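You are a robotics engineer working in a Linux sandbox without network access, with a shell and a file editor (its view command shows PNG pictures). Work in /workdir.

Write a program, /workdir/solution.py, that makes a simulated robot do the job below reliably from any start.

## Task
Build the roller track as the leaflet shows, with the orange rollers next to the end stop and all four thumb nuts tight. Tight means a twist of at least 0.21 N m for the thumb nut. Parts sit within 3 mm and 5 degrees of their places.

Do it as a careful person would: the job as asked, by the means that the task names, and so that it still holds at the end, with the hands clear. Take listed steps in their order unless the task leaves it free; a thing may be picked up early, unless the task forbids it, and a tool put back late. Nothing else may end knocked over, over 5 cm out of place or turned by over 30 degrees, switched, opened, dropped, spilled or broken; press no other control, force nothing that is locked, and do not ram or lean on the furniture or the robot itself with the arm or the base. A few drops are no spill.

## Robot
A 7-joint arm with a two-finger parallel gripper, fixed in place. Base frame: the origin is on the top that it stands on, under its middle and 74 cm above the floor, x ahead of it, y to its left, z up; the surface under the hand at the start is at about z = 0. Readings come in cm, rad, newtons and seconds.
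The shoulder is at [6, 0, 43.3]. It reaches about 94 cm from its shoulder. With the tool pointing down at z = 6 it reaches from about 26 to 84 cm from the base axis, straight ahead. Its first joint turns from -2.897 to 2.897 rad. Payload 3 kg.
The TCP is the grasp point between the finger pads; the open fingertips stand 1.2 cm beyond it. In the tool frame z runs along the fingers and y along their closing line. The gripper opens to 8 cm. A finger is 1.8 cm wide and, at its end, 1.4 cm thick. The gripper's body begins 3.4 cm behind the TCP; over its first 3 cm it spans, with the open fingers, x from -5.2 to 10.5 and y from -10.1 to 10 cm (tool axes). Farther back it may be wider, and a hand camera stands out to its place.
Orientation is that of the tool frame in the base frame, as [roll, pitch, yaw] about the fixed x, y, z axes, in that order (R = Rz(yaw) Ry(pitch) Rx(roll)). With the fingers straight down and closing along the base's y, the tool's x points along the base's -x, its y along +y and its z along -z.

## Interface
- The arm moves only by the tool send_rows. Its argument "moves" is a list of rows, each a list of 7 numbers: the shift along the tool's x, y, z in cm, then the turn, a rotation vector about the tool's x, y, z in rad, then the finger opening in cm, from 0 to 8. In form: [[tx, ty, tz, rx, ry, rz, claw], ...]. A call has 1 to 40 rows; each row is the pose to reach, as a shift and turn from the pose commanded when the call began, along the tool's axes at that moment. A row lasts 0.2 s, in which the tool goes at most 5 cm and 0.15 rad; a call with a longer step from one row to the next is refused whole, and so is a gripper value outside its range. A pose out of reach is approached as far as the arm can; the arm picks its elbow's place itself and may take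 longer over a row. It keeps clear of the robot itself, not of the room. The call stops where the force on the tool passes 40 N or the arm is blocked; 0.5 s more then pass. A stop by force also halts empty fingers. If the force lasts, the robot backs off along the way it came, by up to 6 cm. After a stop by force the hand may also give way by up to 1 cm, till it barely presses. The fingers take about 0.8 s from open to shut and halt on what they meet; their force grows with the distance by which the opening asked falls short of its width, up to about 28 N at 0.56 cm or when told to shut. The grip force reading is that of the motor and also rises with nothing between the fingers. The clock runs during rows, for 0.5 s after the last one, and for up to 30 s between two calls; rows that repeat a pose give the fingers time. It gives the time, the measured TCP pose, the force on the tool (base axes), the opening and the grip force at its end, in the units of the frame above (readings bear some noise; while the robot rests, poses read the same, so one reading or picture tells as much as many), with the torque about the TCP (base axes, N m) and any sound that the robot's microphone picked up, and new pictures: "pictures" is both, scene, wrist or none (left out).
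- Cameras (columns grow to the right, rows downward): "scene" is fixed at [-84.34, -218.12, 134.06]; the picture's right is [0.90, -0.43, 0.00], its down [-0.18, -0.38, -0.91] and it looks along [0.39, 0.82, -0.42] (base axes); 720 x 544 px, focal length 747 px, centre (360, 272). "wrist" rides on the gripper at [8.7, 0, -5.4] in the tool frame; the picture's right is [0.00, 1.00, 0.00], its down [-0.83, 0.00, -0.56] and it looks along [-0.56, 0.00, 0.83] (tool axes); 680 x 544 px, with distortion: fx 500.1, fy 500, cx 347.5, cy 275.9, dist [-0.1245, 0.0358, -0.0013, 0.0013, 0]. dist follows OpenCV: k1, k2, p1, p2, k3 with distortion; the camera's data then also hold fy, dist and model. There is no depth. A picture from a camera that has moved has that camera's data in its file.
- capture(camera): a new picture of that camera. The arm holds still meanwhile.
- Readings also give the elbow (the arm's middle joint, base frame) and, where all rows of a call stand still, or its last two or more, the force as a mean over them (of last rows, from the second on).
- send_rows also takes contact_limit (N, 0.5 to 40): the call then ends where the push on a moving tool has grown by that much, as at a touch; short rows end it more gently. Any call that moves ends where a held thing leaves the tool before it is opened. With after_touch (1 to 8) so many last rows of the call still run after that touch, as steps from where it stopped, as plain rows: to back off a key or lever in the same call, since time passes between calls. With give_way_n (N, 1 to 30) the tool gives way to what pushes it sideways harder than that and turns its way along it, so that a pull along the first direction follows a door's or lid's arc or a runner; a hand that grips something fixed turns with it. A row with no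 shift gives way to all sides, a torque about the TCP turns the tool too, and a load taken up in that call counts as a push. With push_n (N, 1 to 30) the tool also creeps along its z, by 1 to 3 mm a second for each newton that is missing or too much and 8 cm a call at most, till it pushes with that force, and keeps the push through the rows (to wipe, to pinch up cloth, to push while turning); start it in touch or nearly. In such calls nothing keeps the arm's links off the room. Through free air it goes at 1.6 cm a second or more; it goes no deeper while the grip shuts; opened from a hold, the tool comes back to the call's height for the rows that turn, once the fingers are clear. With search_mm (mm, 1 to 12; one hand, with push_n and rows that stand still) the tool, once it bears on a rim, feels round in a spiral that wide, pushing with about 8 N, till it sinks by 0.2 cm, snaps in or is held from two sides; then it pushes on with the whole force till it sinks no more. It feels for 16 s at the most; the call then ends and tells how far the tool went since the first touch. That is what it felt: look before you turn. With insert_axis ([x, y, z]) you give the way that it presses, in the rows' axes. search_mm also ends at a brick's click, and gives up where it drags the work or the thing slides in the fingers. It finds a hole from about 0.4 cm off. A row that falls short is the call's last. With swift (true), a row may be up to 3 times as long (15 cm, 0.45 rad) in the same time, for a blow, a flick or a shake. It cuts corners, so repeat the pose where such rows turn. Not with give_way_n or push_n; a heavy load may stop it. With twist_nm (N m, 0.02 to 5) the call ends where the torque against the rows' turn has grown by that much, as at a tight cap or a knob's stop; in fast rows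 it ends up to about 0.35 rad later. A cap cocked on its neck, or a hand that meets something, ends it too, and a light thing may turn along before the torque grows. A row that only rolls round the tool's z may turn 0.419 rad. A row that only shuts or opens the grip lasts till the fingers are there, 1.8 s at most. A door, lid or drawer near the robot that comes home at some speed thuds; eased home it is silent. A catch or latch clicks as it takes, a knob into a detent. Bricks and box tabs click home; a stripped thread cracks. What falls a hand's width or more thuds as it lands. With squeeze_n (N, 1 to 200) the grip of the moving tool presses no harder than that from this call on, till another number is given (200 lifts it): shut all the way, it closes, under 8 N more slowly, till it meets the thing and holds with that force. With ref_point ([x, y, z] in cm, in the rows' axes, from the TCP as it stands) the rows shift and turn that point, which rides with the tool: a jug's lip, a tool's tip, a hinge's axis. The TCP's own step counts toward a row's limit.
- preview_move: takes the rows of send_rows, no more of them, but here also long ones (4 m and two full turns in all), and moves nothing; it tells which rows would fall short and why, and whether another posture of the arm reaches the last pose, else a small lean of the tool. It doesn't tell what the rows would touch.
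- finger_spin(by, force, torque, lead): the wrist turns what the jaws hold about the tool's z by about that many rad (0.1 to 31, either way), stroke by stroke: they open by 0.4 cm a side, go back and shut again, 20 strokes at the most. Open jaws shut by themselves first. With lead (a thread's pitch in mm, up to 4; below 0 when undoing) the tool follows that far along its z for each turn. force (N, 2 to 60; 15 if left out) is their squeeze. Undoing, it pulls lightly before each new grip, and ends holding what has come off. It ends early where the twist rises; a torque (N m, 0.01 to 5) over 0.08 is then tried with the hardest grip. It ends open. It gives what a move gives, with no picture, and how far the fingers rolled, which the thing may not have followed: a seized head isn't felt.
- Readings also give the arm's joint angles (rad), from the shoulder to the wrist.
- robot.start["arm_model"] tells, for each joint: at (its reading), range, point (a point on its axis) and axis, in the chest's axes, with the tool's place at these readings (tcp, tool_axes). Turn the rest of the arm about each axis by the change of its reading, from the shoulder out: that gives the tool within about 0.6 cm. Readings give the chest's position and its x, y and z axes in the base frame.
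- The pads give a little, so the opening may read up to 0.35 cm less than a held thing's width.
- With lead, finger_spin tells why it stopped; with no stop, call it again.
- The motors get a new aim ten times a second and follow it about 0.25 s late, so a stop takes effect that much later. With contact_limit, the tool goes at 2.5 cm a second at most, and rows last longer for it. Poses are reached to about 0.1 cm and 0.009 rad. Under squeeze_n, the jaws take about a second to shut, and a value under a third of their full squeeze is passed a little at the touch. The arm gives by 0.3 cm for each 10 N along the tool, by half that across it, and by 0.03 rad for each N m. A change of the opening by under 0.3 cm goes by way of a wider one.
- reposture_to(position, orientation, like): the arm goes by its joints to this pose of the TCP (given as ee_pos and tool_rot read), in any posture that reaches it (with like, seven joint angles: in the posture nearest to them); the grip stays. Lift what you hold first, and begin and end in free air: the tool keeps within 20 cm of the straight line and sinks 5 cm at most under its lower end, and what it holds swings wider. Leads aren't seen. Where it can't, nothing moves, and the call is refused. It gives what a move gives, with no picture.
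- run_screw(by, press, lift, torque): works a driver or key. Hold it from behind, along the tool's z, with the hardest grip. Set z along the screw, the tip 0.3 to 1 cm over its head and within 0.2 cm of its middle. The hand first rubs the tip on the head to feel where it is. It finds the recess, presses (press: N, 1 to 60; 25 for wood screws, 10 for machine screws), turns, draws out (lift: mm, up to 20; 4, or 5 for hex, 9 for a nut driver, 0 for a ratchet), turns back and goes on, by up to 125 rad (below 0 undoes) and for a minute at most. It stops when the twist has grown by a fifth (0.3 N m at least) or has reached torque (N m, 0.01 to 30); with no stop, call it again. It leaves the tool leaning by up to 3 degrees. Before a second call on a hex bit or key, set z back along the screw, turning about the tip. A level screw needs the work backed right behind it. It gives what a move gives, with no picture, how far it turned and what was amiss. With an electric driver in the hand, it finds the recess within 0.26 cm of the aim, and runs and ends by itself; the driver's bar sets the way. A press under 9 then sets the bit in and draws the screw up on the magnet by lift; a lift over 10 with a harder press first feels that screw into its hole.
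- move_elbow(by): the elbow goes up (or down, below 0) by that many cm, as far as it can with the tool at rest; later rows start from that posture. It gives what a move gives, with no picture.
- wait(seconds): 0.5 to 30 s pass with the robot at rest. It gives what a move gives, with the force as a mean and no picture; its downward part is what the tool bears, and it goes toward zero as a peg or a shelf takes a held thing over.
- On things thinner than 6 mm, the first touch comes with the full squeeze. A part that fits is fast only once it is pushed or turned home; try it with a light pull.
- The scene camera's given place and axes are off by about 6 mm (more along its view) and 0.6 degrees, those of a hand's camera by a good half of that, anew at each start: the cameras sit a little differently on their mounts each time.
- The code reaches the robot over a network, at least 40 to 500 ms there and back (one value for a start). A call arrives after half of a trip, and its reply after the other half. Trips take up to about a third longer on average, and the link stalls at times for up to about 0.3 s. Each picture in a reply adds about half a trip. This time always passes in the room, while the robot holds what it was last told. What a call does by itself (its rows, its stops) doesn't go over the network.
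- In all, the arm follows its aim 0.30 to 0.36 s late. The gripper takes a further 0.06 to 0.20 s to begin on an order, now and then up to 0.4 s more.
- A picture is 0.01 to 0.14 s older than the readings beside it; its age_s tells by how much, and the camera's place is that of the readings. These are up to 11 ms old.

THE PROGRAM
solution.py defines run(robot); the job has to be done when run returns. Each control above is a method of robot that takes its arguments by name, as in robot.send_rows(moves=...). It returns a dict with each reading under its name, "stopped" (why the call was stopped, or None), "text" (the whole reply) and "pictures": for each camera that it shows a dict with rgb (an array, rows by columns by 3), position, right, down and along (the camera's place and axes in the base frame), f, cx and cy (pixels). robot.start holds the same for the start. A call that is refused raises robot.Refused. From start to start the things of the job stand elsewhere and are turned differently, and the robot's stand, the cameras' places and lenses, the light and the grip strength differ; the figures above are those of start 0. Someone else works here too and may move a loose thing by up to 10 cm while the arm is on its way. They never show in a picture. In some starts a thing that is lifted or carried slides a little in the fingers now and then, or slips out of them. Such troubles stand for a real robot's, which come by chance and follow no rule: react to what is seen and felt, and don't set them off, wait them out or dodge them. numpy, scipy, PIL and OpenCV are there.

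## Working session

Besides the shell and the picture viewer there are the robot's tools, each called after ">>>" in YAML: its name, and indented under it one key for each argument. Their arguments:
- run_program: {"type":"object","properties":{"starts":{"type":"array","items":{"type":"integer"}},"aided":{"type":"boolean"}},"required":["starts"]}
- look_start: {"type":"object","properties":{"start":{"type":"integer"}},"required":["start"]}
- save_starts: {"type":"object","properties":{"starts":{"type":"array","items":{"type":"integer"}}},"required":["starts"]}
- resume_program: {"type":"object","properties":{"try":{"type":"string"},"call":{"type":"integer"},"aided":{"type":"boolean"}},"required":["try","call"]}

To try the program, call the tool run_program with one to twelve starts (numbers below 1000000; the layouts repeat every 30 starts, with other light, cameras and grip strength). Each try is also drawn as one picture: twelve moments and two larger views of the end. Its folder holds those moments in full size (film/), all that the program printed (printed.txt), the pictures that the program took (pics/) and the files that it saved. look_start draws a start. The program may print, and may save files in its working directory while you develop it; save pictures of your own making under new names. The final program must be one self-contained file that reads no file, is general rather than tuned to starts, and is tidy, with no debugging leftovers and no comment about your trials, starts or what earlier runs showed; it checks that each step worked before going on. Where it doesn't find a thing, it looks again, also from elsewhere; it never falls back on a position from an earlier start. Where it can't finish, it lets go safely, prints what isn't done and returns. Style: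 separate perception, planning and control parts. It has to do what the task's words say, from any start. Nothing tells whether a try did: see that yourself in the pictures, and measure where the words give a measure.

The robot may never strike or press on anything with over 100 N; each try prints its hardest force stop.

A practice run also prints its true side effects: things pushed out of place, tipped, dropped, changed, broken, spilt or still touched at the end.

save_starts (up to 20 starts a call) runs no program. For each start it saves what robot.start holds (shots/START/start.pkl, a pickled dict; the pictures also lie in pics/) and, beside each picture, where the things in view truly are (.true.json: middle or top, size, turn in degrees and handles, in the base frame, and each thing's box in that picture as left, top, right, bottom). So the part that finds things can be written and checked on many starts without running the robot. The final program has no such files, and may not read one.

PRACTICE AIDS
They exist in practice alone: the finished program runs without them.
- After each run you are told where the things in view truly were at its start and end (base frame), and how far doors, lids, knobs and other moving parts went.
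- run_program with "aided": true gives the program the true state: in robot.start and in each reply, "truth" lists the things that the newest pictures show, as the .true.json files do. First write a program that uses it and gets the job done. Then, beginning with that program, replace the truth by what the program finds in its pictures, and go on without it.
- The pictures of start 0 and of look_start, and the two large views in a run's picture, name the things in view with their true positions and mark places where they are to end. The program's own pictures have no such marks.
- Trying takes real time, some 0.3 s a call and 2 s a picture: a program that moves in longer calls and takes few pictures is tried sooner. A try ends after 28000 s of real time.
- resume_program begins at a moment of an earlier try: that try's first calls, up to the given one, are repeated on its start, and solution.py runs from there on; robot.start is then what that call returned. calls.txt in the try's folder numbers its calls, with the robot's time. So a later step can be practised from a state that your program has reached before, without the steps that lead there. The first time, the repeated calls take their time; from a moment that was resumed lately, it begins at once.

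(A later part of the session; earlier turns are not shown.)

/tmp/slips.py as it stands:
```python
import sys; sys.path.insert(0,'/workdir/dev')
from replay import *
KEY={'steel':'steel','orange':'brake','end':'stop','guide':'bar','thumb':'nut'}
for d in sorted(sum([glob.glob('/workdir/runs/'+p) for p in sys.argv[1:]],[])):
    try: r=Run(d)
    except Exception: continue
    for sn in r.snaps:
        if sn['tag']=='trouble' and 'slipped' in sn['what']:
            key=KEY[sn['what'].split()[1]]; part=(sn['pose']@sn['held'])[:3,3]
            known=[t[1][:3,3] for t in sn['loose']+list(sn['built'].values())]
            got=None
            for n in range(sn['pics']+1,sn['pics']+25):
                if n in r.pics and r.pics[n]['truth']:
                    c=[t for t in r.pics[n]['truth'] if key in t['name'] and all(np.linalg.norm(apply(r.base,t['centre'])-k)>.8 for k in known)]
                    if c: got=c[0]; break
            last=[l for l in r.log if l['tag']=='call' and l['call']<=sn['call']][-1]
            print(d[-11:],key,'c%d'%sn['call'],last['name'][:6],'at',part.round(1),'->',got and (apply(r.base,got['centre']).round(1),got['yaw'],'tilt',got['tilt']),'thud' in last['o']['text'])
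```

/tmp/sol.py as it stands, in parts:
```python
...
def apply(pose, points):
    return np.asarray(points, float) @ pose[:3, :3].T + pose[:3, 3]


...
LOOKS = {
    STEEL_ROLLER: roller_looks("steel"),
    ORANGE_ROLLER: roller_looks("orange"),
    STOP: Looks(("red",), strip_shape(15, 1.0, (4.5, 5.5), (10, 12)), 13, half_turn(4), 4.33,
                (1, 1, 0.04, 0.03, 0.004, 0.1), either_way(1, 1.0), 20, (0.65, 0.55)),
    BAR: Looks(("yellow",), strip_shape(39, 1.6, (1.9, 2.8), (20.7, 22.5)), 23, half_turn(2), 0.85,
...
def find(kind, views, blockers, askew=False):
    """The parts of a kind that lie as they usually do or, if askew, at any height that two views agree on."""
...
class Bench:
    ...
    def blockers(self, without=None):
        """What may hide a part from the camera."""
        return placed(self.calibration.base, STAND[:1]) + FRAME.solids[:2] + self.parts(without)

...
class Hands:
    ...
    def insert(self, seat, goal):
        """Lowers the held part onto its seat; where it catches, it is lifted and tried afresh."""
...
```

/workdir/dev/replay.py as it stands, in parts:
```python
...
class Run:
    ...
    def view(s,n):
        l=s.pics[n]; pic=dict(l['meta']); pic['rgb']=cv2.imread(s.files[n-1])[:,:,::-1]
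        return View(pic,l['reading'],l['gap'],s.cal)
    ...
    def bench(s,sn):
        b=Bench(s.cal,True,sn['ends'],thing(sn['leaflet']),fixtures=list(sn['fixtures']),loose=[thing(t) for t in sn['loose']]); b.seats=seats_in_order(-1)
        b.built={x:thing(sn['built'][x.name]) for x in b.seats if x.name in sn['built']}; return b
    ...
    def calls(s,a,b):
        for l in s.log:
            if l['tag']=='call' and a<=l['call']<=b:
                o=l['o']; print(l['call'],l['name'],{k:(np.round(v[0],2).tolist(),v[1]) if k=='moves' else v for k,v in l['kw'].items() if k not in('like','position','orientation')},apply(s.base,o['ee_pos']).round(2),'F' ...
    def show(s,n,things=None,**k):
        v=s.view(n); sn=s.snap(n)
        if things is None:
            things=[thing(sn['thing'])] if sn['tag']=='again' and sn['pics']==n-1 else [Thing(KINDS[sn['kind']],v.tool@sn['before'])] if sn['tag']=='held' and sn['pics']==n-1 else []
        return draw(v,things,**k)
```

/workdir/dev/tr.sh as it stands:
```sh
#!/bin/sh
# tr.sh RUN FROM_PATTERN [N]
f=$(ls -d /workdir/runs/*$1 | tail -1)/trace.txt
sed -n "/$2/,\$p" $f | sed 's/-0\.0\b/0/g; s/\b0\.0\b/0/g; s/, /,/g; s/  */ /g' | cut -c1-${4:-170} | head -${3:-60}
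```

```bash
cd /workdir && sh dev/tr.sh 024_start0 'ADVANCE guide bar' 34 170; for s in 7 21; do grep -n -B6 -A3 "STOP" runs/024_start$s/trace.txt | sed 's/-0\.0\b/0/g; s/\b0\.0\b/0/g; s/, /,/g; s/  */ /g' | cut -c1-190; echo; done
```

```text
[ 452 c263] ADVANCE guide bar on the far rail
[ 461 c265] creep False left [0,0.02,-0.04] F [-0.5,-0.2,0.3] T [0,-0.01,-0.01]
[ 466 c268] leaflet leaflet [13.83,5.08,0] y0.00 s1.00
[ 466 c268] ADVANCE guide bar on the far rail
[ 466 c268] drag guide b [-12.67,-0.49,0.86] y-1.49 s0.99 [-12.67,-0.49,2.96] [-1.0,3.0,0]
[ 466 c268] steer -ss- [0.4,-0.3,-0.1,2.4,0.1,1.2,0.3] [0.6,0.4,-0.2,2.6,-2.4,-0.1,0.4]
[ 478 c273] again True p73 d [0.11,-0.01,0.02,0,0] s0.97 err [0.03,-0.1,0.15]
[ 482 c275] creep True left [0.05,0.02,-0.47] F [-0.4,-0.4,-0.2] T [0.04,0.03,0.02]
[ 485 c278] press True [1.0,-0.8,9.3]
[ 489 c280] search ['guide bar'] [-13.67,2.4,0.88]
[ 489 c280] steer -ss- [0.4,0.6,0,2.6,-2.3,0,0.3] [0.5,-0.2,0,2.7,0.3,1.2,0.3]
[ 503 c290] add guide b [-13.51,2.46,0.87] y-1.49 s0.98
[ 503 c290] ADVANCE guide bar on the far rail
[ 503 c290] take guide b [-13.51,2.46,0.87] y-1.49 s0.98 grip [-9.0,0,-1.25,0,0.11,-3.14] 3.0 -> guide bar on the far rail
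[ 514 c293] again True p77 d [-1.2,-0.05,0.05,0,0] s1.00 err [-0.05,1.15,0.2]
[ 514 c293] !! take Trouble the guide bar has moved
[ 514 c293] let go at [-14.51,9.8,9.08]
[ 518 c295] ADVANCE guide bar on the far rail
[ 518 c295] take guide b [-13.65,3.65,0.93] y-1.49 s0.98 grip [-9.0,0,-1.25,0,0.11,-3.14] 3.0 -> guide bar on the far rail
[ 518 c295] steer -s- [1.9,0.2,-0.7,2.9,0.7,0.1,2.0] [1.0,0.5,0.2,2.4,2.4,-0.2,0.2]
[ 523 c297] swing off by [0.03,0.01,-0.07,-0.05,0.23,0.01,-0.26]
[ 524 c299] again True p78 d [-1.2,-0.02,0.04,0,0] s1.00 err [-0.17,2.35,0.24]
[ 524 c299] !! take Trouble the guide bar has moved
[ 524 c299] let go at [-14.72,11.05,9.23]
[ 528 c301] ADVANCE guide bar on the far rail
[ 528 c301] drag guide b [-13.77,4.85,0.96] y-1.49 s0.98 [-13.77,4.85,3.06] [0,-3.0,0]
[ 528 c301] steer -s- [0.6,0.4,0.6,2.5,2.4,-0.4,0.2] [0.6,0.4,0.4,2.6,2.2,-0.2,-2.9]
[ 537 c306] again True p79 d [0,0.03,0.03,0,0] s1.00 err [-0.14,2.35,0.27]
[ 542 c308] creep True left [-0.05,-0.03,-0.36] F [0.2,0.6,1.4] T [0.03,0,0.01]
[ 545 c311] press True [-2.1,-0.1,9.5]
[ 548 c313] search ['guide bar'] [-13.74,1.85,0.99]
[ 548 c313] steer -ss- [1.1,0.5,-0.1,2.7,2.2,0.1,-2.8] [0.4,-0.2,0,2.7,0.3,1.2,0.3]
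[ 563 c323] add guide b [-13.53,-0.47,0.88] y-1.49 s1.00
[ 563 c323] ADVANCE guide bar on the far rail
279-[1191 c647] held p113 d [0.002,-0.048,0.071,0] err [0.08,0.11,0.22]
280-[1194 c649] held p114 d [0.005,0.004,0.005,0] err [0.17,0.04,0.19]
281-[1197 c651] creep True left [0.01,0.04,-0.38] F [0.8,0.7,1.3] T [-0.02,-0.01,-0.01]
282-[1197 c652] held p115 d [-0.031,0.017,-0.071,0] err [0.14,0.08,0.16]
283-[1197 c652] add thumb n [-20.0,44.0,0.75] y0.52 s1.00
284-[1197 c652] let go at [-20.05,43.96,0.76]
285:[1199 c654] STOP send_rows stopped in row 4: the arm was blocked; the commanded pose is now the measured one
286-[1200 c654] ADVANCE thumb nut on the right near stud
287-[1200 c654] take thumb n [-20.0,44.0,0.75] y0.52 s1.00 grip [0,0,-0.7,0,0,-3.14] 5.0 -> thumb nut on the right near stud
288-[1200 c654] steer --s- [1.0,0.8,0,2.1,0.4,1.0,0.1] [1.4,0.4,-0.1,2.7,0.9,0,0]

177-[ 705 c348] ADVANCE guide bar on the far rail
178-[ 705 c348] drag guide b [-21.54,10.53,0.85] y-1.54 s0.98 [-22.09,28.52,2.95] [0,3.0,0]
179-[ 705 c348] steer -s- [0,-0.4,0.1,2.8,0.1,1.3,0.1] [1.2,0.3,0,2.9,-0.1,-0.1,-0.4]
180-[ 716 c352] again True p84 d [0.03,0.04,0.02,0,0] s1.00 err [-0.04,0.01,0.18]
181-[ 723 c355] creep True left [-0.09,0.03,-0.45] F [-1.1,-0.5,0.4] T [0,0,-0.02]
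182-[ 728 c359] press True [1.8,-3.0,9.0]
183:[ 728 c360] STOP send_rows stopped in row 2: the force on the tool passed its limit at 40 N (the readings are from after the stop); the commanded pose is now the measured one
184-[ 732 c361] search ['guide bar'] [-21.5,13.5,0.87]
185-[ 744 c368] add guide b [-21.58,10.43,0.85] y-1.54 s1.00
186-[ 744 c368] ADVANCE guide bar on the far rail
187-[ 744 c368] drag guide b [-21.58,10.43,0.85] y-1.54 s1.00 [-22.18,28.42,2.95] [0,3.0,0]
188-[ 753 c371] again True p88 d [-0.01,-0.01,0.02,0,0] s1.00 err [-0.03,0.04,0.18]
189-[ 760 c374] creep True left [-0.02,-0.07,-0.44] F [-0.1,0.2,-0.4] T [0.01,0.02,0]
190-[ 764 c377] press True [-3.3,-0.9,9.3]
191:[ 764 c378] STOP send_rows stopped in row 4: the force on the tool passed its limit at 40 N (the readings are from after the stop); the commanded pose is now the measured one
192-[ 768 c379] search ['guide bar'] [-21.59,13.44,0.87]
193-[ 777 c383] move off by [-0.39,0.16,-0.05,0,0,0]
194-[ 780 c386] add guide b [-21.56,11.03,0.81] y-1.54 s1.00
```

```bash
cd /workdir && grep -c SOUND runs/024*/trace.txt | tr '\n' ' '; echo; for d in runs/024*; do echo -n "$(basename $d): "; awk '/roll 0.09/{s=s" "$(NF-6); p=1; next} /let go/{if(p)printf "[%s ]",s; s="";p=0}' $d/trace.txt; echo; done | cut -c1-260; sh dev/tr.sh 024_start10 'ADVANCE thumb nut on the right near' 16 170; cat > /tmp/f1.py <<'E'
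import sys; sys.path.insert(0,'/workdir/dev')
from replay import *
for d in sorted(sum([glob.glob('/workdir/runs/'+p) for p in sys.argv[1:]],[])):
    try: r=Run(d)
    except Exception: continue
    for l in r.log:
        if l['tag']=='call' and l['o']['stopped'] and ('limit at' in l['o']['stopped'] or 'block' in l['o']['stopped']):
            print(d[-11:],l['call'],l['name'],{k:(np.round(v[0],2).tolist(),v[1]) if k=='moves' else v for k,v in l['kw'].items() if k not in('like','position','orientation')},apply(r.base,l['o']['ee_pos']).round(1),l['o']['force'],l['o']['stopped'][11:70],np.round(l['o']['joint angles'],1))
E
python /tmp/f1.py '024*'
```

```text
runs/024_start0/trace.txt:0 runs/024_start10/trace.txt:0 runs/024_start11/trace.txt:0 runs/024_start14/trace.txt:0 runs/024_start15/trace.txt:0 runs/024_start17/trace.txt:0 runs/024_start2/trace.txt:0 runs/024_start21/trace.txt:0 runs/024_start24/trace.txt:0 runs/024_start5/trace.txt:0 runs/024_start7/trace.txt:0 runs/024_start8/trace.txt:0 
024_start0: 
024_start10: [ 0.28 0.41 ][ 0.17 0.15 0.10 0.02 -0.02 0.35 0.34 ][ 0.40 ][ 0.13 0.26 0.22 0.21 0.38 ]
024_start11: [ 0.32 0.31 ][ 0.25 0.09 0.10 0.02 0.10 0.31 0.34 ][ 0.27 0.34 0.21 0.17 0.21 0.10 0.03 0.01 -0.02 0.43 ][ 0.18 0.32 0.37 ]
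024_start14: [ 0.17 0.41 ][ 0.19 0.23 0.13 0.09 0.03 -0.04 0.23 0.25 0.29 0.46 ][ 0.06 0.02 0.01 0.18 0.34 0.43 ][ 0.39 ]
024_start15: [ 0.28 0.32 0.23 0.27 0.17 0.11 0.09 0.04 0.17 0.40 ][ -0.01 0.27 0.28 0.36 ][ 0.31 0.20 0.28 0.20 0.12 0.08 -0.05 -0.07 0.33 0.38 ][ 0.20 0.22 0.26 0.39 ]
024_start17: [ -0.10 0.16 0.30 0.33 ][ 0.09 0.26 0.39 ][ 0.12 0.10 0.04 0.17 0.23 0.24 0.35 0.35 ][ 0.27 0.25 0.18 0.08 0.07 0.12 0.37 ]
024_start2: [ 0.04 0.16 0.15 0.21 0.26 0.35 ][ 0.25 0.23 0.12 0.08 0.00 0.28 0.35 0.46 ][ 0.23 0.28 0.24 0.14 0.03 -0.26 0.29 0.48 ][ 0.19 0.19 0.31 0.34 ]
024_start21: [ 0.19 0.12 -0.01 0.26 0.31 0.46 ][ 0.24 0.34 0.30 ][ 0.07 -0.06 0.36 ][ 0.26 0.21 0.17 0.02 -0.08 0.33 0.34 ]
024_start24: [ 0.03 -0.11 0.34 0.32 ][ 0.06 -0.03 0.14 0.16 0.21 0.30 0.44 ][ 0.22 0.27 0.28 0.07 0.14 0.11 -0.14 0.03 0.34 0.45 ][ 0.09 -0.18 -0.14 0.19 0.21 0.38 ]
024_start5: [ 0.02 0.16 0.28 0.35 ][ 0.18 0.20 0.14 0.16 0.07 -0.18 0.06 0.25 0.30 0.38 ][ 0.16 0.22 0.15 0.13 -0.07 0.15 0.42 ][ 0.19 0.32 0.41 ]
024_start7: [ -0.03 0.13 0.19 0.28 0.32 0.34 ][ 0.30 0.45 ][ 0.34 0.37 ][ 0.41 ]
024_start8: 
[1167 c638] ADVANCE thumb nut on the right near stud
[1167 c638] take thumb n [-22.07,29.43,0.75] y0.00 s1.00 grip [0.34,0,-0.98,0,-0.5,0] 5.0 -> parking place
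[1167 c638] steer -ss- [0.4,0.3,-0.4,2.6,-2.6,-0.2,-3.0] [0.8,0.4,0,2.8,0.8,0.5,-3.2]
[1177 c643] again True p114 d [0,0.01,-0.01,0,0] s1.00 err [0.02,0.03,0.09]
[1182 c646] creep False left [0.03,0.07,-0.07] F [-0.7,0.5,0.6] T [0.03,-0.02,0]
[1184 c647] grip True 2.67 20.9 [-21.77,29.37,1.79]
[1187 c651] held p115 d [-0.008,0.002,0.001,0] err [0.03,0.02,0.14]
[1194 c657] !! insert Trouble the thumb nut has slid too far in the fingers
[1194 c657] PUT BACK
[1199 c661] held p118 d [-0.004,0.011,0.024,0] err [0.04,-0.02,0.14]
[1205 c663] creep True left [-0.02,-0.06,-0.31] F [-0.9,0.1,1.8] T [0.01,0.02,0]
[1205 c663] let go at [-22.06,29.44,0.75]
[1208 c665] ADVANCE thumb nut on the right near stud
[1208 c665] take thumb n [-22.07,29.37,0.74] y-0.00 s1.00 grip [0.34,0,-0.98,0,-0.5,0] 5.0 -> parking place
[1211 c668] again True p119 d [-0.01,0.06,-0.01,0,0] s1.00 err [0.01,0.03,0.08]
[1215 c671] creep False left [0.01,0.02,-0.14] F [-0.3,0.2,0.5] T [0,0.01,0]
024_start21 360 send_rows {'moves': ([-3.0, -0.08, 0.0, 0.0, 0.0, 0.0, 0.0], 6)} [-22.1  28.8   2.9] [-1.1, -0.1, 1.7] row 2: the force on the tool passed its limit at 40 N (the  [ 1.2  0.7 -0.   2.8 -0.1 -0.3 -0.4]
024_start21 378 send_rows {'moves': ([-3.0, -0.1, 0.0, 0.0, 0.0, 0.0, 0.0], 6)} [-22.2  29.1   2.8] [-0.1, 0.1, -0.7] row 4: the force on the tool passed its limit at 40 N (the  [ 1.3  0.7 -0.2  2.8 -0.4 -0.3 -0. ]
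/024_start7 568 send_rows {'moves': ([0.0, 0.0, 0.0, 0.0, 0.0, 0.0, 0.0], 5), 'push_n': 8.0, 'search_mm': 4.0} [-8.8 16.1  8.8] [0.4, 0.4, 3.4] row 5: the force on the tool passed its limit at 43 N (the  [ 0.   0.4 -0.1  2.7 -2.1 -0.  -1. ]
/024_start7 654 send_rows {'moves': ([0.0, -0.0, -6.0, 0.0, 0.0, 0.0, 3.6], 4)} [-17.   45.4   4.8] [0.3, -0.9, -0.2] row 4: the arm was blocked; the commanded pose is now the m [1.  0.8 0.  2.1 0.4 1.  0.1]
```

```bash
cd /workdir && cat > /tmp/f7.py <<'E'
import sys; sys.path.insert(0,'/workdir/dev')
from replay import *
r=Run('024_start10'); a=r.show(116,gain=1.5); b=r.show(115,gain=1.5)
r=Run('024_start0'); c=r.show(77,gain=1.2)
cv2.imwrite('/tmp/v.png',cv2.resize(np.hstack([b,a,c]),None,fx=.75,fy=.75))
r=Run('024_start7'); r.calls(651,655)
E
python /tmp/f7.py | cut -c1-220; ls runs/024_start8/pics | tail -4; cat runs/024_start8/pics/037_wrist.json | head -c 600; free -m
```

```text
651 send_rows {'moves': ([-0.82, -0.03, 0.77, -0.0, 0.0, -0.0, 0.0], 9), 'contact_limit': 6.0} [-19.62  44.24   1.77] F [0.8, 0.7, 1.3] T [-0.02, -0.01, -0.01] gap 2.68 stopped in row 8: the force on the tool changed by 
653 send_rows {'moves': ([0.0, 0.0, 0.0, 0.0, 0.0, 0.0, 3.6], 1)} [-19.58  44.31   1.76] F [0.0, -0.3, -0.1] T [0.0, 0.01, -0.01] gap 3.56 None
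654 send_rows {'moves': ([0.0, -0.0, -6.0, 0.0, 0.0, 0.0, 3.6], 4)} [-17.02  45.45   4.78] F [0.3, -0.9, -0.2] T [-0.05, -0.01, 0.01] gap 3.56 stopped in row 4: the arm was blocked; the commanded pose is now the measured
655 send_rows {'moves': ([2.14, -0.0, -2.1, 0.0, 0.0, 0.0, 3.6], 2)} [-17.11  45.59   7.71] F [0.1, -0.4, 0.0] T [0.0, 0.0, -0.02] gap 3.56 None
042_wrist.json
042_wrist.png
045_wrist.json
045_wrist.png
{"position": [31.56, -3.2, 19.27], "right": [-0.0005, 1.0, -0.0023], "down": [0.8256, 0.0017, 0.5642], "along": [0.5642, -0.0016, -0.8255], "f": 500.1, "cx": 347.5, "cy": 275.9, "fy": 500.0, "dist": [-0.1245, 0.0358, -0.0013, 0.0013, 0], "model": "radial", "age_s": 0.038}               total        used        free      shared  buff/cache   available
Mem:            3987         459        3387          13         405        3527
Swap:              0           0           0
```

View /tmp/v.png

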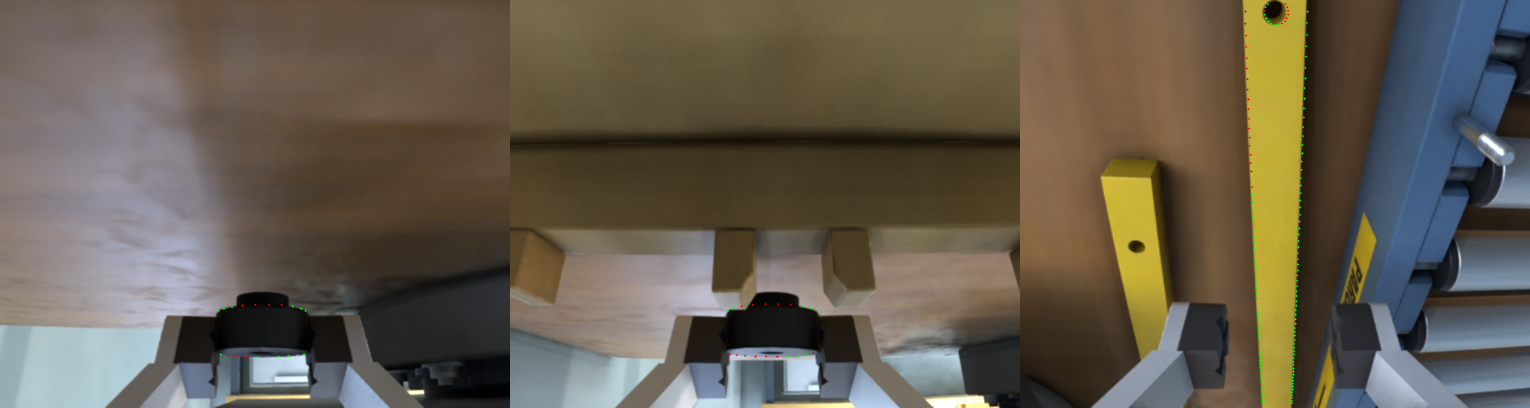

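```bash
cd /workdir && cat /sys/fs/cgroup/memory.events 2>/dev/null; cat /sys/fs/cgroup/memory.max /sys/fs/cgroup/memory.peak 2>/dev/null; dmesg 2>/dev/null | tail -5 | cut -c1-200; cat > /tmp/f8.py <<'E'
import sys; sys.path.insert(0,'/workdir/dev')
from replay import *
import resource
rss=lambda:resource.getrusage(0).ru_maxrss/1024
r=Run('024_start5'); print('base',rss())
sn=[s for s in r.snaps if s['tag']=='survey'][0]; print(sn['pics'])
V=[r.view(n) for n in range(2,sn['pics']+1)]; b=r.bench(sn); b.loose=[]; print(rss())
for k in LOOKS:
    t0=time.time(); F=find(k,V,b.blockers()); print(k.name,len(F),rss(),'%.1f'%(time.time()-t0))
E
python /tmp/f8.py
```

```text
base 88.8359375
17
165.2109375
steel roller 7 340.15625 7.2
orange roller 2 340.15625 3.5
end stop 1 340.15625 1.8
guide bar 2 371.16015625 4.7
thumb nut 4 449.28515625 3.0
```

```bash
cd /workdir && cp /tmp/slips.py /tmp/f1.py dev/ && python dev/slips.py '024*'; for s in 7 11; do grep -B9 -A6 "confirm.* False" runs/024_start$s/trace.txt | sed 's/-0\.0\b/0/g; s/\b0\.0\b/0/g; s/, /,/g; s/  */ /g' | cut -c1-260 | grep -v "steer\|creep False\|again" ; echo; done; grep -B12 -A3 "no room to turn" runs/024_start21/trace.txt | sed 's/-0\.0\b/0/g; s/\b0\.0\b/0/g; s/, /,/g; s/  */ /g' | cut -c1-160 | tail -12; grep -B4 "not reach" runs/024_start21/trace.txt | cut -c1-200
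```

```text
024_start10 nut c470 send_r at [-9.4 27.3  9.6] -> (array([-13.1,  36.7,   0.6]), 173.0, 'tilt', 0) False
024_start10 nut c920 send_r at [-14.   41.    3.8] -> (array([-14. ,  41. ,   0.6]), 68.0, 'tilt', 0) False
/024_start2 steel c152 send_r at [-0.1 -1.2  9.4] -> (array([  0. , -10.1,   5.2]), -89.0, 'tilt', 81) False
/024_start2 nut c401 send_r at [-24.1  31.5   9.4] -> (array([-24.2,  31.5,   0.6]), 98.0, 'tilt', 0) False
[ 325 c189] grip True 2.74 35.1 [0.5,27.52,2.66]
[ 329 c193] held p52 d [0.046,-0.006,-0.061,0.005] err [0.02,0,0.11]
[ 335 c197] held p53 d [-0.022,0.026,0.02,0] err [0.03,-0.03,0.07]
[ 342 c199] creep True left [-0.06,0.02,-0.16] F [0.3,-0.2,-0.6] T [0.01,-0.09,0]
[ 342 c200] held p54 d [-0.038,-0.011,-0.057,0.015] err [0.02,-0.01,0.06]
[ 342 c200] add steel r [0,-4.6,4.25] y0.00 s1.00
[ 342 c200] let go at [0.02,-4.64,4.05]
[ 351 c208] confirm steel roller in notch 6 False p57 [([0.28,0.01,-0.64,0,-0.06,-0.01],0.83),([-0.09,-0.01,-0.77,0,0.02,0],0.74),([0.23,0.02,-1.0,0,0,0],0.79)] err [0,0.03,0.25]
[ 351 c208] search ['steel roller'] [0,-4.6,4.25]
[ 356 c214] add steel r [0.08,-4.64,4.14] y-0.00 s0.79
[ 356 c214] ADVANCE steel roller in notch 6
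[ 356 c214] let go at [4.12,4.41,28.53]
[ 356 c215] confirm steel roller in notch 6 True p61 [([-0.01,-0.01,-0.07,0,0,0],0.84)] err [0,0.03,0.25]
[ 356 c215] ADVANCE steel roller in notch 7

[ 329 c181] grip True 2.7 25.3 [0.5,-37.61,2.79]
[ 333 c185] held p49 d [0.029,-0.021,-0.066,0.005] err [0.06,-0.06,0.01]
[ 340 c189] held p50 d [-0.031,-0.019,0.036,-0.002] err [0,-0.06,0.11]
[ 349 c192] creep True left [-0.1,0.06,-0.21] F [0,0.7,-2.4] T [0,0.05,0.01]
[ 349 c193] held p51 d [-0.009,0.031,-0.007,0.01] err [-0.03,-0.04,0.1]
[ 349 c193] add steel r [0,-9.2,4.25] y0.00 s1.00
[ 349 c193] let go at [0.09,-9.23,4.15]
[ 360 c201] confirm steel roller in notch 7 False p54 [([0.35,0.02,-0.62,0,-0.06,-0.01],0.85),([0.34,0.02,-0.79,0,0.02,0],0.83),([0.33,0.02,-1.0,0,0.02,0],0.8)] err [-0.12,-0.01,0.2]
[ 360 c201] search ['steel roller'] [0,-9.2,4.25]
[ 367 c207] add steel r [0.13,-9.21,4.17] y-0.00 s0.82
[ 367 c207] ADVANCE steel roller in notch 7
[ 367 c207] let go at [4.01,-0.12,28.4]
[ 367 c208] confirm steel roller in notch 7 True p58 [([0.01,-0.02,-0.08,0,0,0],0.91)] err [-0.12,-0.01,0.2]
[ 367 c208] ADVANCE orange roller in notch 8

[1420 c673] hole True [-8.69,16.11,8.17] F [1.2,0.2,-0.4] stopped in row 5: it sank and bears again,or is held from two sides; the commanded pose is now the mea
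[1427 c675] creep True left [0,0,0.6] F [1.1,0.7,-1.2] T [0.06,0.02,-0.03]
[1427 c675] add thumb n [-8.7,16.1,7.6] y0.00 s1.00
[1440 c681] roll 2.10 False z 8.25 tw -0.01 F [0,-0.3,-0.2] q7 -1.63
[1461 c690] roll 5.40 False z 8.25 tw -0.00 F [1.0,-0.4,-0.8] q7 0.35
[1482 c699] roll 5.40 False z 8.28 tw 0.05 F [0,0.9,3.0] q7 0.39
[1494 c705] roll 3.00 False z 8.36 tw 0.04 F [7.5,0.5,-0.3] q7 1.94
[1510 c713] roll 2.40 False z 8.30 tw -0.00 F [3.4,1.8,-1.0] q7 1.91
[1520 c718] !! tighten_nut Trouble the hand has no room to turn the thumb nut
[1520 c718] let go at [-8.71,16.12,7.66]
[1524 c720] ADVANCE thumb nut on the left near stud
[1543 c726] roll 2.70 False z 8.29 tw 0.01 F [-1.8,3.1,1.4] q7 -1.45
[ 669 c329]   creep False left [0.08, -0.08, 0.02] F [-1.2, 0.8, 0.0] T [0.0, -0.01, -0.01]
[ 671 c330]   grip True 2.18 29.4 [-14.09, -12.53, 2.13]
[ 676 c334]   held p80 d [-0.003, -0.014, -0.086, -0.005]  err [0.07, 0.03, 0.14]
[ 676 c334]   !! no clear way
[ 676 c334]   !! bring OutOfReach the arm does not reach a pose
```

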